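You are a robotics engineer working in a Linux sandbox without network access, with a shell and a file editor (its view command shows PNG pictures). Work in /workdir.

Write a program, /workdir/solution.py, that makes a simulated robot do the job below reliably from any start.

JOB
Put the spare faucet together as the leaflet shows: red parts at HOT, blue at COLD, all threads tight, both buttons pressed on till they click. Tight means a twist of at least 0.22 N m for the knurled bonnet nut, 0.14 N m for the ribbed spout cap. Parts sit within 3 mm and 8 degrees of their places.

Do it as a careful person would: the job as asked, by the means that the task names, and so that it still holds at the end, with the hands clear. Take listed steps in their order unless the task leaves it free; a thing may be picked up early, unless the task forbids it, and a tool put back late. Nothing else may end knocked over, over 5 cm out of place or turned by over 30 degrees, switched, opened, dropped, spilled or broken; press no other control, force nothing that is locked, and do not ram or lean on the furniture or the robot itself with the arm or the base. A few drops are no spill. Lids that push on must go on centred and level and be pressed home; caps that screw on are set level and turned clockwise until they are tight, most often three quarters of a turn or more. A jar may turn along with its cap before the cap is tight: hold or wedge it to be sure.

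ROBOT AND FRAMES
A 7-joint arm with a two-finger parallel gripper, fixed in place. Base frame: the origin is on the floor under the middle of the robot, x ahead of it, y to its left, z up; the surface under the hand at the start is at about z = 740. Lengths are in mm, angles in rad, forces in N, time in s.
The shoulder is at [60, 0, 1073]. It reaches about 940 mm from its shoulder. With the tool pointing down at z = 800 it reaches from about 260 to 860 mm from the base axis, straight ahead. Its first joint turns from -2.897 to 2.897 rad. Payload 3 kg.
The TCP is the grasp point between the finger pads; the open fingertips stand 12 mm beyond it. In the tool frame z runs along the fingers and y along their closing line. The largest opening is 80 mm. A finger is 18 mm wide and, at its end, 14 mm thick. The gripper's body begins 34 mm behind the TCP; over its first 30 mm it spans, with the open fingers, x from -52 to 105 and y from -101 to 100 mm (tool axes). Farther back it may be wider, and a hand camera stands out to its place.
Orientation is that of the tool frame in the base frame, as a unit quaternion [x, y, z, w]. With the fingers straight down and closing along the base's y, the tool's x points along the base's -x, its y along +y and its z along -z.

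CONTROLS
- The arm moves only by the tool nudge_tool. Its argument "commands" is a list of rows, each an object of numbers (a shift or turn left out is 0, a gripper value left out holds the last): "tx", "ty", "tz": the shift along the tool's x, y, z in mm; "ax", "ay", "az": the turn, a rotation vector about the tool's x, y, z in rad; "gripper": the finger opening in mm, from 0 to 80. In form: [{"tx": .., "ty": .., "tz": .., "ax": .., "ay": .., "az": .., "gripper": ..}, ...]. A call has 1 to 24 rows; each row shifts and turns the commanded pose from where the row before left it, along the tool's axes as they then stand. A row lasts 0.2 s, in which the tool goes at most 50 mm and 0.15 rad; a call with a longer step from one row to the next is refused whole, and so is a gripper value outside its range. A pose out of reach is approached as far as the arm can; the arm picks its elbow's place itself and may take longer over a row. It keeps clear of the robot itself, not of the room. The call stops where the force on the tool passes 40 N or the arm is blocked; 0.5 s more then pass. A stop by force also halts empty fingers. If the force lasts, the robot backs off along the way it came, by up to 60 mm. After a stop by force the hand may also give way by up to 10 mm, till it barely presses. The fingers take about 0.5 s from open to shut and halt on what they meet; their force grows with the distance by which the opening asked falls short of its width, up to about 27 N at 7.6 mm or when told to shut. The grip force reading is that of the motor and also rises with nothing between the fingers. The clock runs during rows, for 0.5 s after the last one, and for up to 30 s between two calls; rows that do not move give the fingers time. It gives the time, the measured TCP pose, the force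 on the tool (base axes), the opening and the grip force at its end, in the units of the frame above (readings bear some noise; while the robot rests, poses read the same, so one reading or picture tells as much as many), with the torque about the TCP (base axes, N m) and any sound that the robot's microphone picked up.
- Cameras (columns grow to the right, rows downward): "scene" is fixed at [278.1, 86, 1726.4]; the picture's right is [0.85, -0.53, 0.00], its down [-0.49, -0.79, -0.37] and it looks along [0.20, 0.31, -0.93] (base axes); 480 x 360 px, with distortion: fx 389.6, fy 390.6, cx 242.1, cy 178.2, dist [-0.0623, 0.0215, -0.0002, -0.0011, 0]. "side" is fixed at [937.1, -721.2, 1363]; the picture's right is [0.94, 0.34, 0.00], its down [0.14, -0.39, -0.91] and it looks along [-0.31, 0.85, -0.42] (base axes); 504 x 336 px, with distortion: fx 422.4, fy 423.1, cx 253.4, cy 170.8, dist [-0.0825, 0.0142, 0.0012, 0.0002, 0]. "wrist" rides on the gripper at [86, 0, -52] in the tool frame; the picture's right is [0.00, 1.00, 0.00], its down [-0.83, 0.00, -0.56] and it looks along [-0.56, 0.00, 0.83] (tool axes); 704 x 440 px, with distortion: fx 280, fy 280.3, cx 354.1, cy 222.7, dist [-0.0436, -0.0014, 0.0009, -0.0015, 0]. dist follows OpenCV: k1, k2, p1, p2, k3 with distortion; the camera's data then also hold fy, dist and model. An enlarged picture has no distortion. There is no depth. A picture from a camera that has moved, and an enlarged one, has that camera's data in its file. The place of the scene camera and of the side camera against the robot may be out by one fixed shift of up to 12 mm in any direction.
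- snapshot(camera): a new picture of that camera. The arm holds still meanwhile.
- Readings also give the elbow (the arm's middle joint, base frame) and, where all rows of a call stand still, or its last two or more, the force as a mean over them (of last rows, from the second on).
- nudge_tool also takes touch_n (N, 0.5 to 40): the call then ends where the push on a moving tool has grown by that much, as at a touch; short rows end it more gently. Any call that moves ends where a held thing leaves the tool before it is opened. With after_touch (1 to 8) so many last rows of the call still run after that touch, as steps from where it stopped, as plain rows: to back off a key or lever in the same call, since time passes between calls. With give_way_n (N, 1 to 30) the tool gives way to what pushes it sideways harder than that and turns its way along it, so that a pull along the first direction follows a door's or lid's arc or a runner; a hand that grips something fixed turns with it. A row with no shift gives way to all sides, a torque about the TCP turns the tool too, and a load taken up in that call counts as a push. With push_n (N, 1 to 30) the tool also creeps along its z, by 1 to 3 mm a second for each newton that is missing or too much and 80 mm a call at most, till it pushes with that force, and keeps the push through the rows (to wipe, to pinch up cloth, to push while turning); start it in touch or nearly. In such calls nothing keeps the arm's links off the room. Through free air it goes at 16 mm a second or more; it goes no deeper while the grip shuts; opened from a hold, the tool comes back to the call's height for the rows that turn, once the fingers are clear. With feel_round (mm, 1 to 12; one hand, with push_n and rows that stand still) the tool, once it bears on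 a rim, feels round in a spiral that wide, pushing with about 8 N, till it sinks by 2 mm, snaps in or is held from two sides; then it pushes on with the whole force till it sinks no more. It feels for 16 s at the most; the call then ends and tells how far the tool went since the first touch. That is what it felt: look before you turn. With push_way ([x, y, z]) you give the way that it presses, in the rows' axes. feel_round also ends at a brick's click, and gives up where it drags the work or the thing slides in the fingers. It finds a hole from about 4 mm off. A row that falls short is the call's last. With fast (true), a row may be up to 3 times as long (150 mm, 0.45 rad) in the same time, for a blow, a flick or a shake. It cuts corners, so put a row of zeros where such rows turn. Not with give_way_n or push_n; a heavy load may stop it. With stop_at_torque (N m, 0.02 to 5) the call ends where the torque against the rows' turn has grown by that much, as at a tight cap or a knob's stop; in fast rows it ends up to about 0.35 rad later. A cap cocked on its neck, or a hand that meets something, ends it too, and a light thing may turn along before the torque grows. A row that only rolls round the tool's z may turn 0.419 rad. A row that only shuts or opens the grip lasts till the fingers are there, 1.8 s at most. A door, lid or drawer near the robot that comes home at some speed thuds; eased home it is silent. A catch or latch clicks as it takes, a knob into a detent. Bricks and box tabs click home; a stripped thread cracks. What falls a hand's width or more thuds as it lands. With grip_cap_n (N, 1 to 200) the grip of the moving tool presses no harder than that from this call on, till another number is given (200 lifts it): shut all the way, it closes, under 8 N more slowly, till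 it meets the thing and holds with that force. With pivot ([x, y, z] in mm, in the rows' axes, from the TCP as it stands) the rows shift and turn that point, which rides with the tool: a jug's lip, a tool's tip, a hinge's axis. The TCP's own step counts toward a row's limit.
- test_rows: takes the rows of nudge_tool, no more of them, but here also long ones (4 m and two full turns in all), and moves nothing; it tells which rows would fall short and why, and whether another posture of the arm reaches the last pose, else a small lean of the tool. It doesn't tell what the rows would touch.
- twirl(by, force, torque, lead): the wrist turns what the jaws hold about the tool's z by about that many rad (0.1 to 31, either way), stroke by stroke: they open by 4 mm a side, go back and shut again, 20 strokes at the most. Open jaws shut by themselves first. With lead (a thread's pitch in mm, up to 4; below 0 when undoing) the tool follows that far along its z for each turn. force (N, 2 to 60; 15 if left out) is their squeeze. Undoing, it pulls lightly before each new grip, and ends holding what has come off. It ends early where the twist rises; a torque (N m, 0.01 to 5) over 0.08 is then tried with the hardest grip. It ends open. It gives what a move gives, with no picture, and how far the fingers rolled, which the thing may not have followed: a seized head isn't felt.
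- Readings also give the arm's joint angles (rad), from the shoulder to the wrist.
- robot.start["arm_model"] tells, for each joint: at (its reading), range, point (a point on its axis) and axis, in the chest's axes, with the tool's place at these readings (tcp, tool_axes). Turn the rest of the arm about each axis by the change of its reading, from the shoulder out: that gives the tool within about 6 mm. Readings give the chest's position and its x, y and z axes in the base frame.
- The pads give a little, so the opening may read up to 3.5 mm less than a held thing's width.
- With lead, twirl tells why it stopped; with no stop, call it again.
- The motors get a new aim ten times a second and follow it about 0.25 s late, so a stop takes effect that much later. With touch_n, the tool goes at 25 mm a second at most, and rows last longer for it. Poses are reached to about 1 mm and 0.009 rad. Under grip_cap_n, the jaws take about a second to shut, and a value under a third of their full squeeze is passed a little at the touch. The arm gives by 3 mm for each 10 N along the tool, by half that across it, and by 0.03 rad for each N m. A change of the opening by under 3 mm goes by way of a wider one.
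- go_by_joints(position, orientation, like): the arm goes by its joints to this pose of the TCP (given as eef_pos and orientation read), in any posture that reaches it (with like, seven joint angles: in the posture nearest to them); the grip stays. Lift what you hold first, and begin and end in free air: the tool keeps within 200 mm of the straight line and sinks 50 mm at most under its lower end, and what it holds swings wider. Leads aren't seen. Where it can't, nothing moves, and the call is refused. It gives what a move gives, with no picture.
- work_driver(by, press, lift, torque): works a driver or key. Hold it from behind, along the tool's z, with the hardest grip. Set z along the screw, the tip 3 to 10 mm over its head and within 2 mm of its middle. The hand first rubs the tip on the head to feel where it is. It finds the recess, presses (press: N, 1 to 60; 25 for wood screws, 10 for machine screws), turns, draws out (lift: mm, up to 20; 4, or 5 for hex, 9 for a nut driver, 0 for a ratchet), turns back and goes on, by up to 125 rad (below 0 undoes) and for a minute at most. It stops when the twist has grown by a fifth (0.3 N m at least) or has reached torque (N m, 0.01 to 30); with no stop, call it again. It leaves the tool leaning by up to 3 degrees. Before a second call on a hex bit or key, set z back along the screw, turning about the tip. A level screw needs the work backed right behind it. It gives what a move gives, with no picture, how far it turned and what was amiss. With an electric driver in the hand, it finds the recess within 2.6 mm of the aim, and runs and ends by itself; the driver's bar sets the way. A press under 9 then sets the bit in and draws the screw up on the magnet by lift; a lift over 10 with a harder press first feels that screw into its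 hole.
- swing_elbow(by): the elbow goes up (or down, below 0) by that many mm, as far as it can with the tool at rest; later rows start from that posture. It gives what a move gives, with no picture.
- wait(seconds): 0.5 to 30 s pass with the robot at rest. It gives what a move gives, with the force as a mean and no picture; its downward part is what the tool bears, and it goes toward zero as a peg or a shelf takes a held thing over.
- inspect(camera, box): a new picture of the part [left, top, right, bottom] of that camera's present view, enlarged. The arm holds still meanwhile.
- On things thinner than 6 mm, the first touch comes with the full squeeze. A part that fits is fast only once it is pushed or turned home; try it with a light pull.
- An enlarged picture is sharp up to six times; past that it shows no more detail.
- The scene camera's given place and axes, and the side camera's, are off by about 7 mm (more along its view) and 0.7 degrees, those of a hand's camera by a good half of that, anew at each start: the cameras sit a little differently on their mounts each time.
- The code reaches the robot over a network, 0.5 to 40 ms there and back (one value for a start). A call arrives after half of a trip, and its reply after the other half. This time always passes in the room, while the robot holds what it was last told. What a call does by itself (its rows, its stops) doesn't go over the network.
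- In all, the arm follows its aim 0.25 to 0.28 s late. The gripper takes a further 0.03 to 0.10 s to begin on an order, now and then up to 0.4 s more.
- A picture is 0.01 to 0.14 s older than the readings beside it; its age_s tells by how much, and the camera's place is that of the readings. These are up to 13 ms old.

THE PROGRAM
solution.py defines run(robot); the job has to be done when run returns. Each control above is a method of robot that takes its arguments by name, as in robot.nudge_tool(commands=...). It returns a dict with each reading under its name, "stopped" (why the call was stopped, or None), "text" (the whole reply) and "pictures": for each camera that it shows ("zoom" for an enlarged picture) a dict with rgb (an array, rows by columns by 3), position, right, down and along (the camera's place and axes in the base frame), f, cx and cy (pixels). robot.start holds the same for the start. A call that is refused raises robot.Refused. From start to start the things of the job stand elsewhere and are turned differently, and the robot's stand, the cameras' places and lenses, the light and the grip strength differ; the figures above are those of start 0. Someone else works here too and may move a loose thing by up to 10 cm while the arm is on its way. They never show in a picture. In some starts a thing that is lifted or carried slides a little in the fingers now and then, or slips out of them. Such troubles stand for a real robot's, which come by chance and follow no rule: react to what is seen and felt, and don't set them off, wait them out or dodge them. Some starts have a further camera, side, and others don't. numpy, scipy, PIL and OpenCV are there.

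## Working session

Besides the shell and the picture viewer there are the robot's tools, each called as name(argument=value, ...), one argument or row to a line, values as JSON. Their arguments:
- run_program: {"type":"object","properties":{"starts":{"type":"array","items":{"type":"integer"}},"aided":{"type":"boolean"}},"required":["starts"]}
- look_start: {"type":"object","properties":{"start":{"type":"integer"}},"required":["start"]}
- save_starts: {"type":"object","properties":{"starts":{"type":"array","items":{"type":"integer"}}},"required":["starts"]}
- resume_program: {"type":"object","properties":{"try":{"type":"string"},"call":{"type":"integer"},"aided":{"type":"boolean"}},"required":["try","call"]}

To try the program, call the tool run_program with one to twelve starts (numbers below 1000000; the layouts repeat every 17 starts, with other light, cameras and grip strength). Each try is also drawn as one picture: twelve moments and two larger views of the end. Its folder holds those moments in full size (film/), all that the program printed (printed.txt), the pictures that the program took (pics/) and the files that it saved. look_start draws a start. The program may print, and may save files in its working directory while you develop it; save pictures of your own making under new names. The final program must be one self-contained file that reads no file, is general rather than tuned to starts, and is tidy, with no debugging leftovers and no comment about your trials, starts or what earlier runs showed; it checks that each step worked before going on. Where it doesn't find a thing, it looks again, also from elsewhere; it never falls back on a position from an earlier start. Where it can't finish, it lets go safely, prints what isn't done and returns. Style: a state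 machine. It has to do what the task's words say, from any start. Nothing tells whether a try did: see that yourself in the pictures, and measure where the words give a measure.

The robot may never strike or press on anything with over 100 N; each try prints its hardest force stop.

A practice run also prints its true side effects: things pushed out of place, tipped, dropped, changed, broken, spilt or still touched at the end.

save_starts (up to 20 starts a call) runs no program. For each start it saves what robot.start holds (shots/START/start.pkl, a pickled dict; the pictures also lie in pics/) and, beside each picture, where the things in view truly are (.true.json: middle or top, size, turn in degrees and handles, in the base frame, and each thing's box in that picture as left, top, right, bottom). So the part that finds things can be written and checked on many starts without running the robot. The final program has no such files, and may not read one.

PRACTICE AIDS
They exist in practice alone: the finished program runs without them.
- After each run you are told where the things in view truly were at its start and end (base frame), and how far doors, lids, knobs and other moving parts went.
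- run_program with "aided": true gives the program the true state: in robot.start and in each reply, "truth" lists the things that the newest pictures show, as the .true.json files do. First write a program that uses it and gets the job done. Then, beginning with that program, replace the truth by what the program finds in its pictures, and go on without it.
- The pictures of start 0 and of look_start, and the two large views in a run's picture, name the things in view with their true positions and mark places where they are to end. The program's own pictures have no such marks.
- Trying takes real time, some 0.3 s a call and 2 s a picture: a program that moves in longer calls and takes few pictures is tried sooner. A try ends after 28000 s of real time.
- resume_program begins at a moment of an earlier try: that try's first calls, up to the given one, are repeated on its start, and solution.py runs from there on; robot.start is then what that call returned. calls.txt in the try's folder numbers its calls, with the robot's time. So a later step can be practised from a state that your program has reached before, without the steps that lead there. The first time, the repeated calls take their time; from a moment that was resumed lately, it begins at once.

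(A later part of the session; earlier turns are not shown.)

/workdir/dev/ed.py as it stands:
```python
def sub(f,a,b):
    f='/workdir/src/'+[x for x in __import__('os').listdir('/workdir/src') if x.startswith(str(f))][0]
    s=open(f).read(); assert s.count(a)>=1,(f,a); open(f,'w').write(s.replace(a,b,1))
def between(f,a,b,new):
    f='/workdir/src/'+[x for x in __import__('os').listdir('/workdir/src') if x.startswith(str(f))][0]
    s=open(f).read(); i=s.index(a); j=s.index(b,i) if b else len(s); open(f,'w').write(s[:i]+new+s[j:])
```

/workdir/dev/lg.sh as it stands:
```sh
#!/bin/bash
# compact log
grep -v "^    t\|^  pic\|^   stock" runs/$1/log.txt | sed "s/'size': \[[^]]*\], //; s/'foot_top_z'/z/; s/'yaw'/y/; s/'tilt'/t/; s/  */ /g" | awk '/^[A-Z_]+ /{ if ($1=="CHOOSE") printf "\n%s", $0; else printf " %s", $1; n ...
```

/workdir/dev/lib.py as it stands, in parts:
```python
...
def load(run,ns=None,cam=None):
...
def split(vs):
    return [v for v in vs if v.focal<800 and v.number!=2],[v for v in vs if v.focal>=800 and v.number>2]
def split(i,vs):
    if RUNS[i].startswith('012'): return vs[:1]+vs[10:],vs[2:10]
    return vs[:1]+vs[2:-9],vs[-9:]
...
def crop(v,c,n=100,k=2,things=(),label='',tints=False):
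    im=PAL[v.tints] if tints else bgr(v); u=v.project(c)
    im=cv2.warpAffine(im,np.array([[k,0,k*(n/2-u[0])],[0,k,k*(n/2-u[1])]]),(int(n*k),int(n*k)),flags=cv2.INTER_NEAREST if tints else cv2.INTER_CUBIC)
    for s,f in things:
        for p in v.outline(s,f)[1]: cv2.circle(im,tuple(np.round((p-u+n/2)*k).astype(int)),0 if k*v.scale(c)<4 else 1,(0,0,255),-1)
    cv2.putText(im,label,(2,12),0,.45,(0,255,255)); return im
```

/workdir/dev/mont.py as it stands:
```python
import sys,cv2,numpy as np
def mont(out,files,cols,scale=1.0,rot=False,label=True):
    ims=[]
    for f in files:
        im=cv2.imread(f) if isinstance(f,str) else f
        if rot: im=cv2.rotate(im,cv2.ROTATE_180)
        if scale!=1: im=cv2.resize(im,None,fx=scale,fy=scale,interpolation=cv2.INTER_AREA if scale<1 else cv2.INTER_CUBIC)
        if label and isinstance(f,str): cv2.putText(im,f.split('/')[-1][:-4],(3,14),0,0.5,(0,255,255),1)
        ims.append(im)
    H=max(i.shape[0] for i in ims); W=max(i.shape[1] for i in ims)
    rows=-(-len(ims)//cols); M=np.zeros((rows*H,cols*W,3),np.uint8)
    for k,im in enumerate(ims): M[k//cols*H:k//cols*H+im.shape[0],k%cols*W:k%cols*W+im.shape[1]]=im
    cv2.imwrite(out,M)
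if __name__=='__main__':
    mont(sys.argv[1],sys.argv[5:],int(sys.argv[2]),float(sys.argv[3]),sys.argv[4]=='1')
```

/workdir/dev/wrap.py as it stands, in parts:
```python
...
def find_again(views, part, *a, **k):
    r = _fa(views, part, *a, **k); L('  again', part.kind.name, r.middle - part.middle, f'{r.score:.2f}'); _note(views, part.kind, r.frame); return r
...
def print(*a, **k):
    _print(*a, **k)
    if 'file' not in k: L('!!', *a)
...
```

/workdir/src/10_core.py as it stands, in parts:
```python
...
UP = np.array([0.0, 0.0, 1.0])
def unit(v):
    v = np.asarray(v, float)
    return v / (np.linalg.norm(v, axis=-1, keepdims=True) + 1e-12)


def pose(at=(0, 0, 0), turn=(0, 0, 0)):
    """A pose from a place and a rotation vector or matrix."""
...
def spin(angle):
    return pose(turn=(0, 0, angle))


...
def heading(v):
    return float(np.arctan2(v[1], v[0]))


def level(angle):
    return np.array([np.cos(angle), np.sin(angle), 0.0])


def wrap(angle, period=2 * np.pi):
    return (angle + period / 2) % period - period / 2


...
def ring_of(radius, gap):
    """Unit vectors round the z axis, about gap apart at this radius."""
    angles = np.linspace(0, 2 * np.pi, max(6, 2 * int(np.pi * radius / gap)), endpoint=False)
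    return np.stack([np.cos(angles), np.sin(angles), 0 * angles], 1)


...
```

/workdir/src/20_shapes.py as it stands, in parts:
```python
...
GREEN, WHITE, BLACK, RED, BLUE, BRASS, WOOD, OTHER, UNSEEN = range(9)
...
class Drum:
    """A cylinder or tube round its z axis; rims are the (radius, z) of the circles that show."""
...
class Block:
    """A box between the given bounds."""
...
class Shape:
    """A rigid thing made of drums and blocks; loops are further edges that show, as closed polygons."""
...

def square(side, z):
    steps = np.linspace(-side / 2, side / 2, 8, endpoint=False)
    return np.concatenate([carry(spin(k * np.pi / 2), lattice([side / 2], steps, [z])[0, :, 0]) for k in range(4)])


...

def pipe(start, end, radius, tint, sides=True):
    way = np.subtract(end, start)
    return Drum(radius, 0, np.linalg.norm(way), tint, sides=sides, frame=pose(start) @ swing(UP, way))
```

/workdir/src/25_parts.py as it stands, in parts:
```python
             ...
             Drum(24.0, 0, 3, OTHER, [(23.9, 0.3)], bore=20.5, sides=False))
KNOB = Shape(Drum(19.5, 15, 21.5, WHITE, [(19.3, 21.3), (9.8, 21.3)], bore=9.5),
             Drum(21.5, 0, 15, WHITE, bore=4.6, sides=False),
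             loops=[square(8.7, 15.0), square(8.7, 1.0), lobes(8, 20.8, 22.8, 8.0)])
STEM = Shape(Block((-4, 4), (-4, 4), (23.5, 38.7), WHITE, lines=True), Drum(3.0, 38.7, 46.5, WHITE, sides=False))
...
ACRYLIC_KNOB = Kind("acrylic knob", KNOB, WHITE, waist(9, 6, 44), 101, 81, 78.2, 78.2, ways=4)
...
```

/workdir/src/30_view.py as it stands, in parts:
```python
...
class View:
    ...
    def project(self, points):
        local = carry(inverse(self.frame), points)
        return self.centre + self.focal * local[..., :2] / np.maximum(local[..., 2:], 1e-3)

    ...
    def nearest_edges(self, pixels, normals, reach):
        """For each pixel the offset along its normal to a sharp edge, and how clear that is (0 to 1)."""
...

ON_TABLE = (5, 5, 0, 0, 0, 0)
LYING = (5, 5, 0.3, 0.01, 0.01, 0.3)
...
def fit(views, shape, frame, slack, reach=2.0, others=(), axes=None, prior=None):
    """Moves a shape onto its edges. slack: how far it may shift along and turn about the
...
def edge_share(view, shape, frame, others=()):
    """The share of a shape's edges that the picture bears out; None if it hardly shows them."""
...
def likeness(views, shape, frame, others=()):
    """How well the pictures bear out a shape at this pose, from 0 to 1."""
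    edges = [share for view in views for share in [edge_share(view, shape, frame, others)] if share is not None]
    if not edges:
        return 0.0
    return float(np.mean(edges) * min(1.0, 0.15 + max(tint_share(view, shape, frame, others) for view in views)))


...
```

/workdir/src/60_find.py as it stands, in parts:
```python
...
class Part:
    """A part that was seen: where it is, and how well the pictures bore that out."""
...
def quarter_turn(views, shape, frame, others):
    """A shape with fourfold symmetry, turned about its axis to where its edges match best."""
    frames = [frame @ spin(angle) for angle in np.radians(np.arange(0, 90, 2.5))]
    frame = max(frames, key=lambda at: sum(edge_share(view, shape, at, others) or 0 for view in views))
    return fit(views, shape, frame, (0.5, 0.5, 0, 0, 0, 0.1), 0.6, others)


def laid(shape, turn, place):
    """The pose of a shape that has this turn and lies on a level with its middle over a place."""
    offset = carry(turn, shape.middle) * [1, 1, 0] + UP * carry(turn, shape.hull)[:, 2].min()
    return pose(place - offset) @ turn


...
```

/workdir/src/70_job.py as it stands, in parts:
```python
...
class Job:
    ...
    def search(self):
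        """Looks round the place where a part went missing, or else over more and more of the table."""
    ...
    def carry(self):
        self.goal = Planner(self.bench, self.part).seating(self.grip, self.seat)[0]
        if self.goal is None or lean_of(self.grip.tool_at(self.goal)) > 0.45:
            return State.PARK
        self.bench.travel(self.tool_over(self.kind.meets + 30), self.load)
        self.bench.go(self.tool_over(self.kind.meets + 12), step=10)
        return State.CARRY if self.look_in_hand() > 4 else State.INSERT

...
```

```bash
cd /workdir && dev/lg.sh 019_start9 | grep -A6 "^CHOOSE bonnet nut call308" | cut -c1-700; dev/lg.sh 019_start9 | grep -A6 "^CHOOSE acrylic knob call525" | cut -c1-600; dev/lg.sh 019_start11 | grep "^CHOOSE spout" | cut -c1-600; grep -A12 "^SEARCH" runs/019_start9/log.txt | grep "pic\|SEARCH" | tr '\n' ' '
```

```text
CHOOSE bonnet nut call308 LOCATE ag[ 0.01 -0.25 0. ] 0.91 [709.54 34.46 740.23] yaw0.0 tilt0.0 h0.0 score 0.91 TRUE d[ 0.54 -0.54 0.23] {y: 93.0, t: 0, z: [740.0, 754.0]} PLAN => held [ 0. 0. 15.] [ 0. 0. -1.] 49.6  APPROACH ag[-0.62 0.12 0. ] 0.95 GRASP => held [ 0.22 0.04 14.3 ] [ 0.01 -0. -1. ] 49.6  CARRY inhand [0. 0. 0.] [0. 0. 0.] 0.92 -> 0.92 => held [ 0.22 0.04 14.3 ] [ 0.01 -0. -1. ] 49.6  INSERT CHECK [609.94 256.63 803.18] yaw15.0 tilt0.0 h63.0 score 0.92 TRUE d[-0.06 -0.37 0.18] {y: 108.0, t: 0, z: [803.0, 817.0]} SCREW [610.12 256.77 799.3 ] yaw15.0 tilt0.0 h59.1 score 0.90 TRUE d[ 0.12 -0.23 0.3 ] {y: 98.0, t: 0, z: [799.0, 813.0]} NEXT_STEP => stems {1: np.float64(89.0)}
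CHOOSE bonnet nut call379 LOCATE ag[-0.13 0.22 0. ] 0.92 [704.97 179.97 740.23] yaw0.0 tilt0.0 h0.0 score 0.92 TRUE d[-0.03 -0.03 0.23] {y: -65.0, t: 0, z: [740.0, 754.0]} PLAN => held [ 0. 0. 15.] [ 0. 0. -1.] 49.6  APPROACH ag[-0.79 0.15 0. ] 0.93 GRASP => held [ 0.62 0.08 15. ] [ 0. -0. -1.] 49.6  CARRY inhand [0. 0. 0.] [0. 0. 0.] 0.89 -> 0.89 => held [ 0.62 0.08 15. ] [ 0. -0. -1.] 49.6  INSERT CHECK [609.92 53.68 803.24] yaw-15.0 tilt0.0 h63.0 score 0.91 TRUE d[-0.08 -0.32 0.24] {y: -81.0, t: 0, z: [803.0, 817.0]} SCREW [610.07 53.65 799.15] yaw-15.0 tilt0.0 h58.9 score 0.93 TRUE d[ 0.07 -0.35 0.15] {y: -91.0, t: 0, z: [799.0, 813.0]} NEXT_STEP => stems {1: np.float64(89.0), -1: np.flo
CHOOSE chrome bell call451 LOCATE ag[ 0.38 -0.1 0. ] 0.68 [529.53 426.69 740.23] yaw0.0 tilt0.0 h0.0 score 0.68 TRUE d[ 0.53 0.69 -1.12] {y: 86.0, t: 0, z: [740.0, 773.0]} PLAN => held [ 6.53 0. 29.28] [-0.28 0. -0.96] 59  APPROACH ag[-0.49 0.81 0. ] 0.55 GRASP => held [ 6.31 0.09 29.26] [-0.29 -0. -0.96] 59  CARRY inhand [-0.93 0.02 0.01] [-0. -0.02 0. ] 0.50 -> 0.60 => held [ 5.37 0.11 29.27] [-0.27 -0. -0.96] 59  INSERT CHECK [610.16 256.7 784.57] yaw-30.0 tilt0.0 h44.3 score 0.63 TRUE d[ 0.16 -0.3 -0.78] {y: 56.0, t: 0, z: [784.0, 817.0]} NEXT_STEP
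CHOOSE chrome bell call474 LOCATE ag[-0.09 0.06 0. ] 0.83 [ 668.13 -139.73 740.23] yaw0.0 tilt0.0 h0.0 score 0.83 TRUE d[ 0.13 0.27 -1.12] {y: 96.0, t: 0, z: [740.0, 773.0]} PLAN => held [ 0. 0. 30.] [ 0. 0. -1.] 59  APPROACH ag[-0.09 -0.4 0. ] 0.77 GRASP => held [-0.25 -0.03 29.62] [-0.01 0. -1. ] 59  CARRY inhand [0. 0. 0.] [0. 0. 0.] 0.66 -> 0.66 => held [-0.25 -0.03 29.62] [-0.01 0. -1. ] 59  INSERT CHECK [610.35 53.48 784.83] yaw15.0 tilt0.0 h44.6 score 0.65 TRUE d[-0.65 0.48 -0.52] {y: 111.0, t: 0, z: [784.0, 817.0]} NEXT_STEP
CHOOSE acrylic knob call502 LOCATE ag[ 0.12 -0.01 0. ] 0.46 [713.8 -66.53 740.23] yaw67.1 tilt0.0 h0.0 score 0.46 TRUE d[-0.2 -0.53 -0.02] {y: -20.0, t: 0, z: [740.0, 762.0]} PLAN => held [ 0. 0. 15.] [ 0. 0. -1.] 58  APPROACH ag[0.43 0.12 0. ] 0.51 GRASP!! GRASP: a move fell short (stopped in row 4: the held thing left the tool; the commanded pose is now the measured one) RECOVER
CHOOSE acrylic knob call519 SEARCH body [610.02 155.15 740.23] yaw0.0 tilt0.0 err [-2.55 0.52 -2.16] clutter 22 leaflets 1 rest 1 cpu 8
CHOOSE acrylic knob call525 LOCATE ag[7.69 4.54 0.87] 0.31 [ 763.4 -269.48 765.1 ] yaw0.0 tilt106.3 h24.9 score 0.69 TRUE d[ 32.09 -188.49 11.07] {y: -19.0, t: 0, z: [740.0, 762.0]} SEARCH body [610.02 155.15 740.23] yaw0.0 tilt0.0 err [-2.55 0.52 -2.16] clutter 22 leaflets 1 rest 1 cpu 11
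CHOOSE acrylic knob call525 LOCATE ag[7.69 4.54 0.87] 0.31 [ 763.4 -269.48 765.1 ] yaw0.0 tilt106.3 h24.9 score 0.69 TRUE d[ 32.09 -188.49 11.07] {y: -19.0, t: 0, z: [740.0, 762.0]} SEARCH body [610.02 155.15 740.23] yaw0.0 tilt0.0 err [-2.55 0.52 -2.16] clutter 22 leaflets 1 rest 1 cpu 11
CHOOSE acrylic knob call538 LOCATE ag[-0.33 -0.04 0. ] 0.46 [720.76 -81.29 740.23] yaw67.5 tilt0.0 h0.0 score 0.46 TRUE d[-0.24 -0.29 -0.02] {y: -19.0, t: 0, z: [740.0, 762.0]} PLAN => held [ 0. 0. 15.] [ 0. 0. -1.] 58  APPROACH ag[-0.12 -0.1 0. ] 0.51 GRASP => held [-0.28 -0.05 13.66] [ 0.01 0. -1. ] 58  CARRY inhand [0. 0. 0.] [0. 0. 0.] 0.47 -> 0.47 => held [-0.28 -0.05 13.66] [ 0.01 0. -1. ] 58  INSERT CHECK [609.97 256.67 818.35] yaw88.0 tilt0.0 h78.1 score 0.50 TRUE d[-0.03 -0.33 0.1 ] {y: 2.0, t: 0, z: [818.0, 840.0]} NEXT_STEP
CHOOSE acrylic knob call563 SEARCH body [610.02 155.15 740.23] yaw0.0 tilt0.0 err [-2.55 0.52 -2.16] clutter 18 leaflets 2 rest 1 cpu 52
CHOOSE acrylic knob call590 LOCATE ag[-0.34 0.29 0. ] 0.47 [486.95 332.91 740.23] yaw31.6 tilt0.0 h0.0 score 0.47 TRUE d[-0.05 -0.09 -0.02] {y: 116.0, t: 0, z: [740.0, 762.0]} PLAN => held [ 0. 0. 15.] [ 0. 0. -1.] 58  APPROACH ag[-0.28 -0.16 0. ] 0.54 GRASP => held [-0.02 -0.05 14.41] [ 0.01 0. -1. ] 58  CARRY inhand [0. 0. 0.] [0. 0. 0.] 0.53 -> 0.53 => held [-0.02 -0.05 14.41] [ 0.01 0. -1. ] 58  INSERT CHECK [610.03 53.59 818.12] yaw-4.4 tilt0.0 h77.9 score 0.53 TRUE d[ 0.03 -0.41 -0.13] {y: 83.0, t: 0, z: [818.0, 840.0]} NEXT_STEP
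CHOOSE red button call619 LOCATE ag[0.24 0.07 0. ] 0.75 [345.37 386.43 740.23] yaw0.0 tilt0.0 h0.0 score 0.75 TRUE d[ 0.37 -0.57 -0.02] {y: 168.0, t: 0, z: [740.0, 754.0]} cpu 4 PLAN => held [ 0. 0. 18.] [ 0. 0. -1.] 32  APPROACH ag[-0.23 -0.46 0. ] 0.78 GRASP => held [ 0.03 -0.05 17.1 ] [-0. -0. -1.] 32  CARRY inhand [0. 0. 0.] [0. 0. 0.] 0.79 -> 0.79 => held [ 0.03 -0.05 17.1 ] [-0. -0. -1.] 32  INSERT CHECK [609.87 256.84 835.01] yaw-30.0 tilt0.0 h94.8 score 0.73 TRUE d[-0.13 -0.16 -0.24] {y: 138.0, t: 0, z: [835.0, 849.0]} PRESS [609.96 256.79 834.36] yaw-30.0 tilt0.0 h94.1 score 0.70 TRUE
CHOOSE blue button call653 LOCATE ag[-0.06 0.15 0. ] 0.72 [413.47 -96.68 740.23] yaw0.0 tilt0.0 h0.0 score 0.72 TRUE d[ 0.47 -0.68 -0.02] {y: -106.0, t: 0, z: [740.0, 754.0]} PLAN => held [ 0. 0. 18.] [ 0. 0. -1.] 32  APPROACH ag[ 0.33 -0.18 0. ] 0.78 GRASP => held [ 0.09 -0.07 18.34] [ 0. 0. -1.] 32  CARRY inhand [0.77 0.02 1.16] [-0. 0.04 0. ] 0.37 -> 0.90 => held [ 0.86 -0.05 19.5 ] [-0.04 0. -1. ] 32  INSERT CHECK [610.06 53.58 834.63] yaw15.0 tilt0.0 h94.4 score 0.73 TRUE d[ 0.06 -0.42 -0.62] {y: -86.0, t: 0, z: [835.0, 849.0]} PRESS [610.22 53.79 834.76] yaw15.0 tilt0.0 h94.5 score 0.74 
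CHOOSE diverter call685 LOCATE ag[-0.57 -0.43 0. ] 0.80 [521.84 187.78 740.23] yaw0.0 tilt0.0 h0.0 score 0.80 TRUE d[-0.16 -0.22 0.23] {y: -152.0, t: 0, z: [740.0, 770.0]} PLAN => held [ 0. 0. 32.] [ 0. 0. -1.] 26  APPROACH ag[0.53 0.67 0. ] 0.81 GRASP => held [ 0.13 0.03 31.58] [-0.01 0. -1. ] 26  CARRY inhand [0. 0. 0.] [0. 0. 0.] 0.83 -> 0.83 => held [ 0.13 0.03 31.58] [-0.01 0. -1. ] 26  INSERT CHECK [610.02 155.1 807.63] yaw0.0 tilt0.0 h67.4 score 0.66 TRUE d[ 0.02 0.1 -0.37] {y: -151.0, t: 0, z: [808.0, 838.0]} NEXT_STEP
CHOOSE spout call606 LOCATE ag[ 0.15 -0.07 0.1 ] 0.80 [114.54 535.43 756.68] yaw22.6 tilt89.4 h16.2 score 0.80 TRUE d[ 1.18 -1.66 -0.13] {y: -157.0, t: 90, z: [733.0, 775.0]} PLAN => held [-65.87 8.37 0.94] [ 0.33 -0.94 -0.01] 32 parks APPROACH ag[-0.71 0.1 0. ] 0.92 GRASP => held [-65.44 8.31 -0.74] [ 0.33 -0.94 -0.01] 32 parks PARK inhand [0. 0. 0.] [0. 0. 0.] 0.91 -> 0.91 body [392.65 611.49 740.44] yaw45.0 tilt0.0 err [-1.52 3.08 -2.11] clutter 13 leaflets 2 rest 1 cpu 8
CHOOSE spout call635 LOCATE ag[-0.01 0.17 0.46] 0.86 [110.22 594.6 756.88] yaw-67.4 tilt90.5 h16.4 score 0.86 TRUE d[-0.93 -0.08 -0.33] {y: 113.0, t: 90, z: [733.0, 775.0]} PLAN => held [ -40.46 -144.92 -26.4 ] [ 0.98 -0. -0.18] 36 parks APPROACH ag[-0.31 0.06 0. ] 0.89 GRASP!! GRASP: the fingers met something beside the spout RECOVER
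CHOOSE spout call648 LOCATE ag[-5.44 3.13 -0.17] 0.84 [105.37 598.34 756.6 ] yaw-68.1 tilt90.3 h16.2 score 0.84 TRUE d[-0.37 0.05 -0.51] {y: 112.0, t: 90, z: [733.0, 775.0]} PLAN => held [-65.86 8.37 0.65] [ 0.33 -0.94 0. ] 32 parks APPROACH ag[-0.26 0.24 0. ] 0.97 GRASP => held [-66.34 8.47 -0.05] [ 0.33 -0.94 0. ] 32 parks PARK inhand [0. 0. 0.] [0. 0. 0.] 0.93 -> 0.93 body [392.65 611.49 740.44] yaw45.0 tilt0.0 err [-1.52 3.08 -2.11] clutter 15 leaflets 2 rest 1 cpu 7
CHOOSE spout call674 LOCATE ag[ 0.1 -0.22 0.9 ] 0.83 [ 97.4 607.99 756.77] yaw-68.8 tilt90.2 h16.3 score 0.83 TRUE d[-1.09 -0.08 -0.35] {y: 112.0, t: 90, z: [733.0, 775.0]} PLAN => held [-65.86 8.37 0.65] [ 0.33 -0.94 0. ] 32 parks APPROACH ag[-0.15 0.79 0. ] 0.97 GRASP => held [-66.02 8.58 0.11] [ 0.33 -0.94 -0.01] 32 parks PARK inhand [0. 0. 0.] [0. 0. 0.] 0.93 -> 0.93 body [392.65 611.49 740.44] yaw45.0 tilt0.0 err [-1.52 3.08 -2.11] clutter 16 leaflets 2 rest 1 cpu 7
CHOOSE spout call701 LOCATE ag[-0.17 0.02 -0.06] 0.76 [ 96.76 609.26 756.48] yaw-69.1 tilt90.6 h16.0 score 0.76 TRUE d[-0.95 -0.02 -0.76] {y: 111.0, t: 90, z: [733.0, 775.0]} PLAN => held [ -34.37 -151.68 9.38] [ 0.96 0. -0.27] 36 parks APPROACH ag[-1. 0.61 0. ] 0.82 GRASP => held [ -34.57 -151.69 9.35] [ 0.96 0. -0.27] 36 parks PARK inhand [ 2.21 -0.61 -5.91] [-0. -0.17 0.02] 0.41 -> 0.85 body [392.65 611.49 740.44] yaw45.0 tilt0.0 err [-1.52 3.08 -2.11] clutter 17 leaflets 2 rest 1 cpu 7
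CHOOSE spout call732 LOCATE ag[-0.13 -0.08 0.03] 0.89 [ 76.16 599.42 743.27] yaw-51.7 tilt12.3 h2.8 score 0.89 TRUE d[-0.53 0.18 -1.54] {y: 38.0, t: 12, z: [709.0, 812.0]} PLAN => held [-0.5 0. 23.99] [ 0.03 0. -1. ] 48  APPROACH ag[-0.3 0.24 0. ] 0.98 GRASP => held [-1.2 -0.19 23.42] [ 0.03 0. -1. ] 48  CARRY inhand [0. 0. 0.] [0. 0. 0.] 0.94 -> 0.94 => held [-1.2 -0.19 23.42] [ 0.03 0. -1. ] 48  INSERT CHECK [392.5 611.71 793.73] yaw-135.0 tilt0.0 h53.3 score 0.86 TRUE d[1.09 0.24 2.19] {y: -45.0, t: 2, z: [788.0, 861.0]} NEXT_STEP
CHOOSE spout cap call759 LOCATE ag[-0.14 0.25 0. ] 0.95 [505.57 345.19 740.44] yaw0.0 tilt0.0 h0.0 score 0.95 TRUE d[0.57 0.19 0.19] {y: 142.0, t: 0, z: [740.0, 763.0]} PLAN => held [ 0. 0. 18.] [ 0. 0. -1.] 48  APPROACH ag[-0.45 -0.1 0. ] 0.94 GRASP => held [-0.47 -0.11 17.42] [-0. 0. -1.] 48  CARRY inhand [0. 0. 0.] [0. 0. 0.] 0.90 -> 0.90 => held [-0.47 -0.11 17.42] [-0. 0. -1.] 48  INSERT CHECK [392.55 611.69 828.94] yaw30.0 tilt0.0 h88.5 score 0.91 TRUE d[ 0.55 -0.31 -0.31] {y: 172.0, t: 0, z: [829.0, 852.0]} SCREW [392.56 611.41 824.73] yaw30.0 tilt0.0 h84.3 score 0.90 TRUE d[ 0.56 -0.59
SEARCH rubber seat call71   pic 33 by look_round   pic 34 by look_round   pic 35 by look_round SEARCH rubber seat call113   pic 48 by look_round   pic 49 by look_round   pic 50 by look_round SEARCH rubber seat call119   pic 51 by survey   pic 52 by survey   pic 53 by survey   pic 54 by survey   pic 55 by survey   pic 56 by survey SEARCH blue cartridge call253   pic 95 by look_round   pic 96 by look_round   pic 97 by look_round SEARCH bonnet nut call302   pic 109 by look_round   pic 110 by look_round   pic 111 by look_round SEARCH acrylic knob call519   pic 152 by look_round   pic 153 by look_round   pic 154 by look_round SEARCH acrylic knob call532   pic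 158 by look_round   pic 159 by look_round   pic 160 by look_round SEARCH acrylic knob call563   pic 168 by survey   pic 169 by survey   pic 170 by survey   pic 171 by survey   pic 172 by survey   pic 173 by survey 
```

```bash
cd /workdir && cat > dev/ins.py <<'EOF'
import sys,re,glob,numpy as np,collections
R=collections.defaultdict(list)
for pat in sys.argv[1:]:
  for f in sorted(glob.glob(f'/workdir/runs/{pat}*/log.txt')):
    L=open(f).read().split('\n'); floor=740.3
    for i,l in enumerate(L):
        m=re.search(r'body \[\s*\S+\s+\S+\s+([\d.]+)',l)
        if m: floor=float(m[1])
        if l.startswith('INSERT'):
            m=re.search(r'held \[(.*?)\] \[(.*?)\]',L[i-1]); h=np.array(m[1].split(),float); a=np.array(m[2].split(),float); s=''
            for k in L[i+1:]:
                if not k.startswith(' '): break
                if 'touch_n' in k or 'push_n' in k: s+=('f' if 'feel' in k else 'w' if 'pivot' in k else '')+f"{float(re.search(r'p\[.*?, .*?, (.*?)\]',k)[1])+h@a-floor:.1f}>"
            R[l[7:l.index(' call')].replace('red ','').replace('blue ','')].append(s[:-1]+('!' if k.startswith('!!') else ''))
for k,v in R.items(): print(k,':',' '.join(v))
EOF
python3 dev/ins.py 015 019
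```

```text
Traceback (most recent call last):
  File "/workdir/dev/ins.py", line 10, in <module>
    m=re.search(r'held \[(.*?)\] \[(.*?)\]',L[i-1]); h=np.array(m[1].split(),float); a=np.array(m[2].split(),float); s=''
                                                                ~^^^
TypeError: 'NoneType' object is not subscriptable
```

```bash
cd /workdir && sed -i "s/,L\[i-1\]); h=/,L[i-1]+L[i-2]); h=/" dev/ins.py && python3 dev/ins.py 015 019
```

```text
rubber seat : 62.5 65.3>f65.3>65.3! 62.3 62.3 62.9 62.9 63.9 61.8 63.5 63.3 61.9 62.2 61.8 63.8 64.2>f62.1 62.8 61.8
cartridge : 54.1 54.1 53.8 54.1 53.9 54.2 55.5 54.2 54.0 54.5 54.0 53.9 63.6>f54.3 64.4>f53.8 65.3>f55.1 64.7>f54.5
bonnet nut : 63.6 63.2 63.6 63.7 63.1 66.1>f63.2 63.8 63.8 63.8 63.3 63.7 63.6 63.7 63.6 63.7
chrome bell : 46.9>44.0 46.4>43.9 47.2>46.7 61.9>f43.7>43.6 47.8>44.2 46.9>44.2 47.3>44.1 47.2>44.2 48.0>44.2 47.2>44.3 47.4>43.9 46.8>43.6 48.6>44.6 47.1>44.2
acrylic knob : 78.1 92.5>f78.1>78.1 78.2 78.3 78.2 78.3 92.5>f93.1>w85.8>84.5! 78.0 92.2>f78.1 91.9>f77.9 92.3>f78.3 78.1 92.2>f77.8
button : 99.4>f95.3>95.3 95.3 101.3>f95.7>95.7 95.7 96.0 99.2>f95.4 95.3 98.7>f94.2 95.3 95.2 99.2>f95.6 96.0
diverter : 72.3 72.4 72.2 90.0>f73.1 72.1 72.6
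nylon ring : 83.1>f49.7>49.7 49.9 49.4 49.7 82.8>f49.9 49.0
spout : 80.4>f29.2>38.5 80.0>f26.8>32.6 52.6 52.8 52.9 52.5
spout cap : 88.8 88.8 88.9 88.7
```

```bash
cd /workdir && cat > dev/cases.py <<'EOF'
# (run, state, pics, frame, true yaw, tilt) of logged parts
def cases(pats,state,name):
    out=[]
    for pat in pats:
      for f in sorted(glob.glob(f'/workdir/runs/{pat}*/log.txt')):
        st=None
        for l in open(f):
            if re.match('[A-Z_]+ ',l): st=l.split()[0]; pics=[]
            m=re.match(r'  pic (\d+)',l)
            if m: pics.append(int(m[1]))
            m=re.match(r"  => part (.*?) \[(.*?)\] yaw(\S+) tilt(\S+).*'yaw': (\S+), 'tilt': (\d+)",l)
            if m and st==state and m[1].endswith(name): out.append((f.split('/')[-2],pics,pose(np.array(m[2].split(),float))@spin(np.radians(float(m[3]))),float(m[5]),int(m[6])))
    return out
EOF
python3 - <<'EOF'
exec(open('/workdir/dev/lib.py').read()); exec(open('/workdir/dev/cases.py').read())
C=cases(['015','019'],'LOCATE','knob'); ims=[]
for run,pics,fr,yaw,tilt in C: print(run,pics,round(np.degrees(wrap(heading(fr[:3,0])-np.radians(yaw),np.pi/2)),1))
for run,pics,fr,yaw,tilt in [C[0],C[2],C[6],C[8]]:
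    for v in load(run,pics)[:2]:
        c=crop(v,carry(fr,(0,0,10)),360,1.25); c=cv2.convertScaleAbs(c.astype(np.float32)-c.mean()+55,alpha=2.2); ims.append(c)
mont('view/a.png',ims,4)
EOF
```

```text
015_start0 [145, 146, 147] -1.6
015_start0 [152, 153, 154] 2.7
015_start10 [96, 97] -0.8
015_start10 [102, 103, 104] -1.4
019_start11 [114, 115, 116] 1.5
019_start11 [121, 122, 123] 2.4
019_start3 [112, 113, 114] -4.8
019_start7 [103, 104, 105] 2.5
019_start7 [110, 111, 112] -6.4
019_start8 [109, 110, 111] -3.2
019_start8 [116, 117, 118] 6.7
019_start8 [123, 124, 125] -2.9
019_start9 [147, 148, 149] -2.9
019_start9 [155, 156, 157] 19.0
019_start9 [161, 162, 163] -3.5
019_start9 [180, 181, 182] 5.6
```

View /workdir/view/a.png

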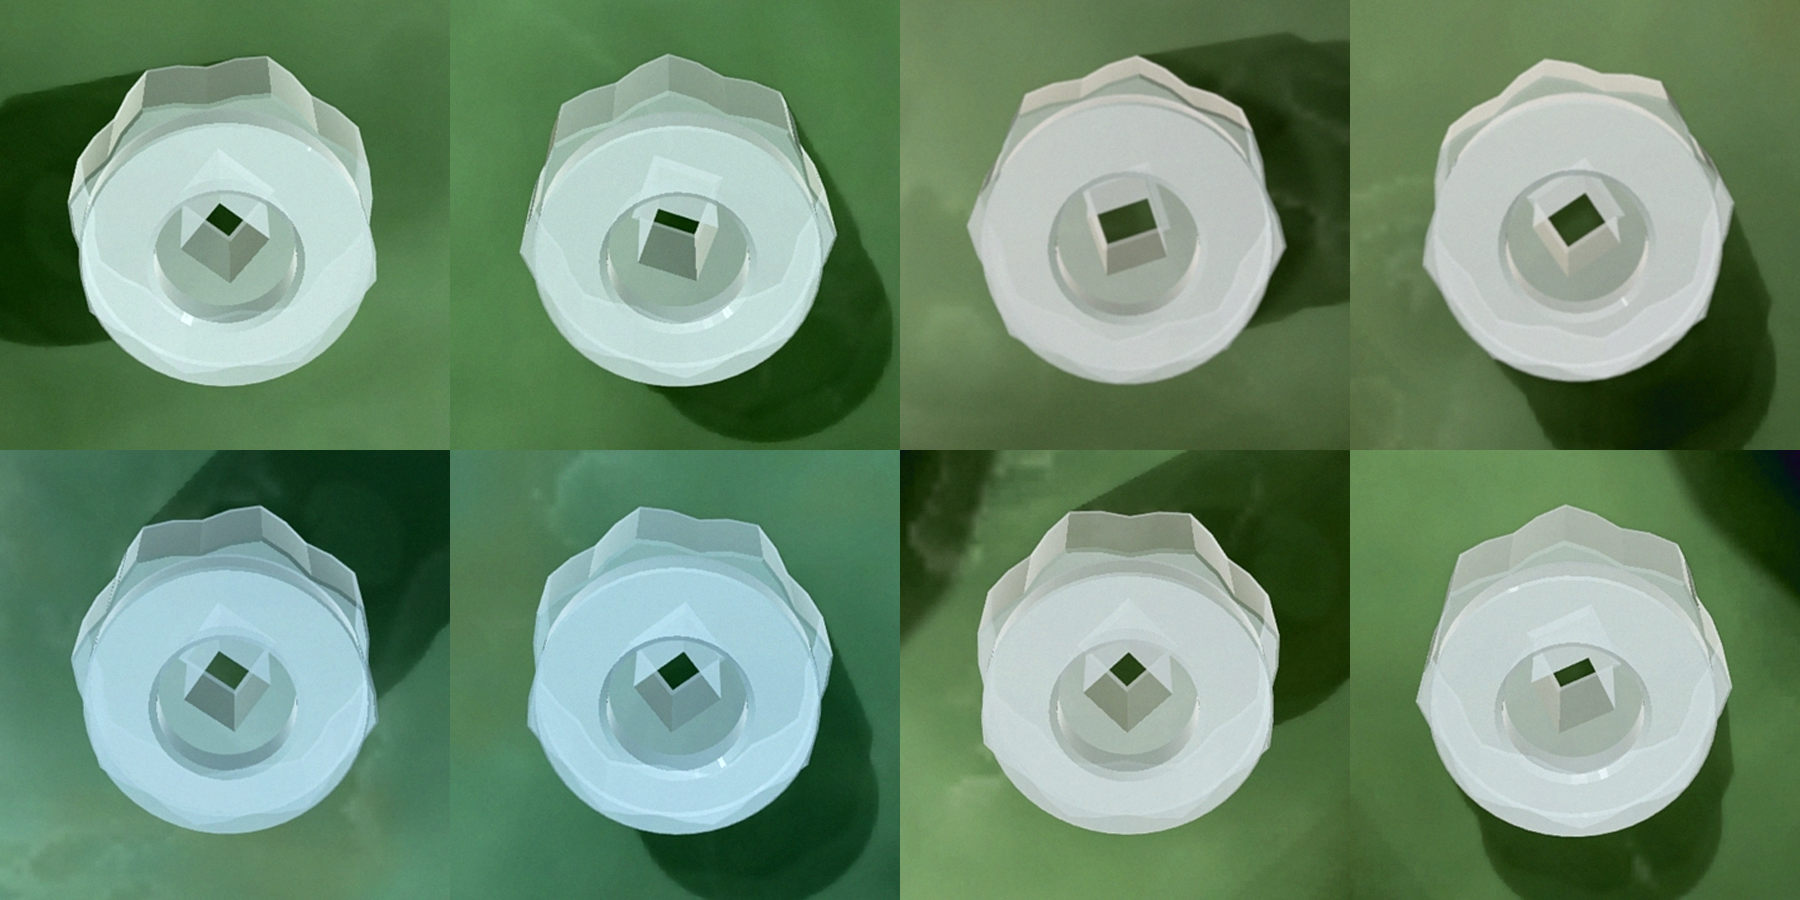

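```bash
cd /workdir && cat > dev/k1.py <<'EOF'
exec(open('/workdir/dev/lib.py').read()); exec(open('/workdir/dev/cases.py').read())
C=[c for c in cases(['015','019'],'LOCATE','knob') if abs(c[2][2,3]-740)<2]
D=[(v,pose(fr[:3,3])@spin(np.radians(yaw))) for run,pics,fr,yaw,tilt in C[::2] for v in load(run,pics)]
def poly(corners,n=6):
    c=np.array(corners); return np.concatenate([a+(b-a)*np.arange(n)[:,None]/n for a,b in zip(c,np.roll(c,-1,0))])
def star(r0,r1,z): return poly([level(k*np.pi/8)*(r0,r1)[k%2]+z*UP for k in range(16)])
def score(loop):
    s=[]
    for v,fr in D:
        side=np.roll(loop,-1,0)-loop; p=carry(fr,loop+side/2); t=unit(side)@fr[:3,:3].T
        px=v.project(p); n=unit(v.project(p+.1*t)-px)[:,::-1]*[1,-1]
        o,c=v.nearest_edges(px,n,2.5); s.append(np.mean(c/(1+(o/1.2)**2)))
    return np.mean(s)
def top(name,f,grid,k=5):
    r=sorted(((score(f(*g)),g) for g in grid),key=lambda x:-x[0])[:k]; print(name,[(round(s,2),np.round(g,1).tolist()) for s,g in r])
for zs in (np.arange(0,3.1,1),np.arange(11,17,1.)):
    top('star',star,[g for a in np.arange(18.5,21.1,.5) for b in np.arange(21.5,24.1,.5) for z in zs for g in ((a,b,z),(b,a,z))])
top('sq top',square,product(np.arange(8.2,9.7,.2),np.arange(12,17,.5)))
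top('sq low',square,product(np.arange(8.2,12,.2),np.arange(0,4,.5)),8)
circ=lambda r,z: ring_of(r,1.5)*r+z*UP
top('rim',circ,product(np.arange(18,21,.2),np.arange(19,23,.3)))
top('rim low',circ,product(np.arange(18,21,.2),np.arange(12,18,.5)))
top('in',circ,product(np.arange(9,11,.2),np.arange(19,23,.3)))
top('in low',circ,product(np.arange(9,11,.2),np.arange(12,18,.5)))
EOF
python3 dev/k1.py | sed 's/np.float64//g'
```

```text
star [((0.34), [20.0, 22.0, 0.0]), ((0.32), [19.5, 22.0, 0.0]), ((0.32), [20.0, 21.5, 0.0]), ((0.31), [19.5, 22.5, 0.0]), ((0.3), [20.0, 22.5, 0.0])]
star [((0.36), [20.0, 22.0, 16.0]), ((0.35), [20.0, 22.5, 15.0]), ((0.35), [19.5, 22.5, 16.0]), ((0.34), [19.5, 22.0, 16.0]), ((0.33), [20.5, 22.0, 15.0])]
sq top [((0.49), [8.6, 15.5]), ((0.49), [8.6, 16.0]), ((0.48), [8.8, 16.0]), ((0.47), [8.8, 15.5]), ((0.46), [8.4, 16.0])]
sq low [((0.28), [8.2, 1.5]), ((0.28), [8.6, 1.0]), ((0.28), [8.4, 1.0]), ((0.28), [8.4, 1.5]), ((0.27), [8.8, 0.5]), ((0.27), [8.6, 0.5]), ((0.27), [8.2, 2.0]), ((0.27), [10.4, 0.0])]
rim [((0.47), [19.2, 22.0]), ((0.47), [19.4, 21.4]), ((0.47), [19.2, 21.7]), ((0.47), [19.4, 21.7]), ((0.43), [19.6, 21.1])]
rim low [((0.28), [19.6, 16.5]), ((0.27), [19.4, 16.5]), ((0.27), [19.6, 16.0]), ((0.27), [19.6, 17.0]), ((0.26), [19.4, 16.0])]
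in [((0.35), [9.8, 20.2]), ((0.34), [9.6, 20.5]), ((0.34), [9.6, 20.8]), ((0.34), [9.8, 19.9]), ((0.33), [9.8, 20.5])]
in low [((0.27), [9.0, 17.5]), ((0.27), [9.2, 17.5]), ((0.27), [9.2, 17.0]), ((0.26), [9.4, 16.5]), ((0.25), [9.6, 16.0])]
```

```bash
cd /workdir && cat > /tmp/e.py <<'EOF'
exec(open('/workdir/dev/ed.py').read())
between(20,'def square(','def pipe(','''def star(points, inner, outer, z):
    """A star-shaped loop with its inner corners on the axes, in short sides."""
    corners = np.array([level(k * np.pi / points) * (inner, outer)[k % 2] + z * UP for k in range(2 * points)])
    return np.linspace(corners, np.roll(corners, -1, 0), 4, endpoint=False, axis=1).reshape(-1, 3)


def square(side, z):
    return star(4, side / 2, side / np.sqrt(2), z)


''')
between(25,'KNOB = Shape','STEM =','''KNOB = Shape(Drum(19.7, 15.8, 22, WHITE, [(19.4, 21.6), (9.7, 20.6)], bore=9.3, sides=False),
             Drum(20.6, 0, 15.8, WHITE, bore=5.4, sides=False),
             loops=[square(8.7, 15.8), square(8.6, 0.8), star(8, 20.0, 22.1, 0.0), star(8, 20.0, 22.1, 15.8)])
''')
sub(30,'ON_TABLE = (5, 5, 0, 0, 0, 0)','ON_TABLE = (5, 5, 0, 0, 0, 0.3)')
EOF
python3 /tmp/e.py; cat > dev/k2.py <<'EOF'
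exec(open('/workdir/dev/lib.py').read()); exec(open('/workdir/dev/cases.py').read())
for run,pics,fr,yaw,tilt in [c for c in cases(['015','019'],'LOCATE','knob') if abs(c[2][2,3]-740)<2]:
    vs=load(run,pics); p=find_again(vs,Part(ACRYLIC_KNOB,pose(fr[:3,3])),fr[2,3],[]); q=quarter_turn(vs,KNOB,p.frame,[])
    e=lambda f: round(np.degrees(wrap(heading(f[:3,0])-np.radians(yaw),np.pi/2)),1)
    print(run,e(pose()),e(p.frame),round(p.score,2),'->',e(q),round(likeness(vs,KNOB,q),2),round(likeness(vs,KNOB,q@spin(np.pi/4)),2),q[:3,3]-fr[:3,3])
EOF
python3 dev/k2.py; cat dev/t10.py
```

```text
015_start0 -14.0 0.2 0.86 -> 0.4 0.86 0.73 [0.03 0.27 0.  ]
015_start0 18.0 0.2 0.86 -> 0.2 0.86 0.74 [ 0.09  0.23 -0.22]
015_start10 -38.0 44.9 0.64 -> -0.2 0.75 0.64 [-0.07 -0.07  0.  ]
015_start10 -21.0 -20.9 0.52 -> -0.2 0.8 0.68 [-0.14  0.02  0.  ]
019_start11 -4.0 0.5 0.76 -> 0.5 0.76 0.63 [-0.18  0.05  0.  ]
019_start11 -4.0 0.3 0.66 -> 0.3 0.66 0.6 [-0.14  0.13  0.  ]
019_start3 -34.0 -44.2 0.68 -> 0.4 0.8 0.67 [0.13 0.22 0.  ]
019_start7 3.0 -0.1 0.8 -> -0.1 0.8 0.68 [-0.11  0.07  0.  ]
019_start7 -41.0 44.9 0.68 -> -0.1 0.8 0.68 [0.05 0.3  0.  ]
019_start8 11.0 0.5 0.78 -> 0.4 0.78 0.66 [-0.13  0.24  0.  ]
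019_start8 28.0 26.2 0.54 -> 0.1 0.82 0.69 [-0.06  0.13  0.  ]
019_start8 29.0 31.5 0.53 -> -0.0 0.8 0.68 [-0.17  0.21  0.  ]
019_start9 20.0 6.1 0.64 -> 0.1 0.75 0.63 [ 0.02  0.31 -0.18]
019_start9 19.0 0.4 0.74 -> -0.0 0.75 0.62 [ 0.16  0.17 -0.27]
019_start9 -26.0 -21.4 0.5 -> 0.2 0.77 0.65 [0.1  0.12 0.  ]
exec(open('/workdir/dev/lib.py').read())
KN={'rubber seat':RUBBER_SEAT,'red cartridge':CARTRIDGES[RED],'blue cartridge':CARTRIDGES[BLUE],'knurled bonnet nut':BONNET_NUT,'chrome bell':CHROME_BELL,'acrylic knob':ACRYLIC_KNOB,'red button':BUTTONS[RED],'blue button':BUTTONS[BLUE],'brass diverter':BRASS_DIVERTER,'nylon ring':NYLON_RING,'ribbed spout cap':SPOUT_CAP}
print({k.name:np.degrees(k.tilts) for k in KN.values()})
for i in sorted(RUNS):
    vs=load(RUNS[i]); sv,cv=split(i,vs); b=body_of(RUNS[i]); T=truth_of(i)
    ch=Chart(b,sv); known=[(BODY,b)]+ch.leaflets(); t0=time.time(); r=find_rest(sv[1:],b[2,3],known); known+=r; o=f'{i} rest {(inverse(b)@r[0][1])[:2,3].round() if r else None} '
    for n,k in KN.items():
        ps=find_round(sv[1:],k,b[2,3],known); tt=[np.array(t['centre']) for t in T if t['name']==n]; o+=f'|{n.split()[-1][:3]}'
        for c in tt:
            m=[p for p in ps if np.linalg.norm(p.middle-c)<12]
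            p=max(m,key=lambda p:p.score) if m else None; e=np.linalg.norm((p.middle-c)[:2]) if m else 0
            o+=f' {p.score*100:.0f}'+(f'(e{e:.1f})' if e>1.2 else '') if m else ' --'
        f=[p.score for p in ps if all(np.linalg.norm(p.middle-c)>=12 for c in tt)]
        if f and max(f)>.3: o+=f' F{max(f)*100:.0f}'
    print(o,f'{time.time()-t0:.0f}s')
```

```bash
cd /workdir && cat > /tmp/e.py <<'EOF'
exec(open('/workdir/dev/ed.py').read())
between(60,'    frames = [frame @ spin(angle) for angle in np.radians(np.arange(0, 90, 2.5))]','def laid(','''    frames = [fit(views, shape, frame @ spin(angle), (0.7, 0.7, 0, 0, 0, 0.2), 1.0, others, axes=frame)
              for angle in np.arange(8) * np.pi / 16]
    return max(frames, key=lambda at: sum(edge_share(view, shape, at, others) or 0 for view in views))


''')
EOF
python3 /tmp/e.py; cat > dev/k3.py <<'EOF'
exec(open('/workdir/dev/lib.py').read()); exec(open('/workdir/dev/cases.py').read())
D=[]; seen=Counter()
for run,pics,fr,yaw,tilt in cases(['015','019'],'CHECK','cartridge'):
    t=open(f'runs/{run}/log.txt').read(); m=re.findall(r'NEXT_STEP bonnet nut.*?=> stems',t,re.S)
    if len(m)>seen[run]: D.append((run,load(run,[int(x) for x in re.findall(r'pic (\d+)',m[seen[run]])]),fr,yaw))
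    seen[run]+=1
def test(S,verbose=0):
    r=[]
    for run,vs,fr,yaw in D:
        q=quarter_turn(vs,S,fr,[]); r.append((np.degrees(wrap(heading(q[:3,0])-np.radians(yaw),np.pi/2)),np.mean([edge_share(v,S,q) for v in vs])))
        if verbose: print(run,np.array(r[-1]),q[:3,3]-fr[:3,3])
    return np.array(r)
t0=time.time(); test(STEM,1); print(time.time()-t0)
for h,top in ((4,38),(4,39.4),(3.8,38.7),(4.2,38.7)):
    r=test(Shape(Block((-h, h), (-h, h), (23.5, top), WHITE, lines=True), Drum(3.0, 38.7, 46.5, WHITE, sides=False))); print(h,top,r[:,0].round(1),r[:,1].mean())
EOF
python3 dev/k3.py; python3 dev/k2.py | cut -d'>' -f2 | cut -d'[' -f1 | tr '\n' '|'
```

```text
015_start0 [0.11 0.91] [-0.34  0.23  0.  ]
015_start0 [-0.71  0.9 ] [-0.16  0.29  0.  ]
015_start10 [-1.81  0.86] [-0.14 -0.08  0.  ]
015_start10 [-0.83  0.75] [-0.29  0.04  0.  ]
019_start11 [-0.05  0.81] [ 0.22 -0.09  0.  ]
019_start11 [0.14 0.86] [-0.06  0.01  0.  ]
019_start3 [-1.37  0.75] [-0.27 -0.04  0.  ]
019_start3 [-0.99  0.84] [-0.08  0.01  0.  ]
019_start6 [-0.06  0.87] [-0.2  -0.32  0.  ]
019_start7 [-0.21  0.89] [-0.04  0.17  0.  ]
019_start7 [-0.32  0.85] [ 0.09 -0.14  0.  ]
019_start8 [0.96 0.86] [-0.45  0.29  0.  ]
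019_start8 [3.64 0.86] [0.14 0.55 0.  ]
019_start9 [-0.79  0.84] [-0.05  0.14  0.  ]
019_start9 [-0.06  0.81] [-0.01  0.21  0.  ]
3.515373945236206
4 38 [ 0.2 -0.7 -1.7 -0.8 -0.1 -0.1 -1.6  0.1 -0.6 -0.3 -0.2  1.1  3.5 -1.1  0.2] 0.8584054847087272
4 39.4 [ 0.1 -1.2 -1.8 -0.9 -0.3 -0.1 -1.2 -1.4 -0.  -0.2 -0.9  1.   3.6 -1.2  0.6] 0.8055495943511919
3.8 38.7 [ 5.2  3.2  3.7 -0.8  0.3  0.9 -1.9 -0.7  4.6  3.9  1.5  5.9  4.3  3.5 -0.4] 0.7054282308711493
4.2 38.7 [-1.7 -0.8 -3.8 -0.1 -0.8 -1.9 -1.4 -4.  -0.4  1.9 -0.4 -1.8  6.6 -3.1 -0.8] 0.7800176492501794
 0.3 0.86 0.73 | 0.2 0.86 0.74 | -0.2 0.75 0.64 | -0.1 0.8 0.68 | 0.5 0.76 0.63 | 0.3 0.66 0.6 | 0.4 0.8 0.67 | -0.1 0.8 0.69 | -0.1 0.8 0.68 | 0.4 0.78 0.66 | 0.2 0.82 0.69 | -0.0 0.8 0.68 | 0.8 0.75 0.63 | -0.1 0.75 0.62 | 0.2 0.77 0.65 |
```

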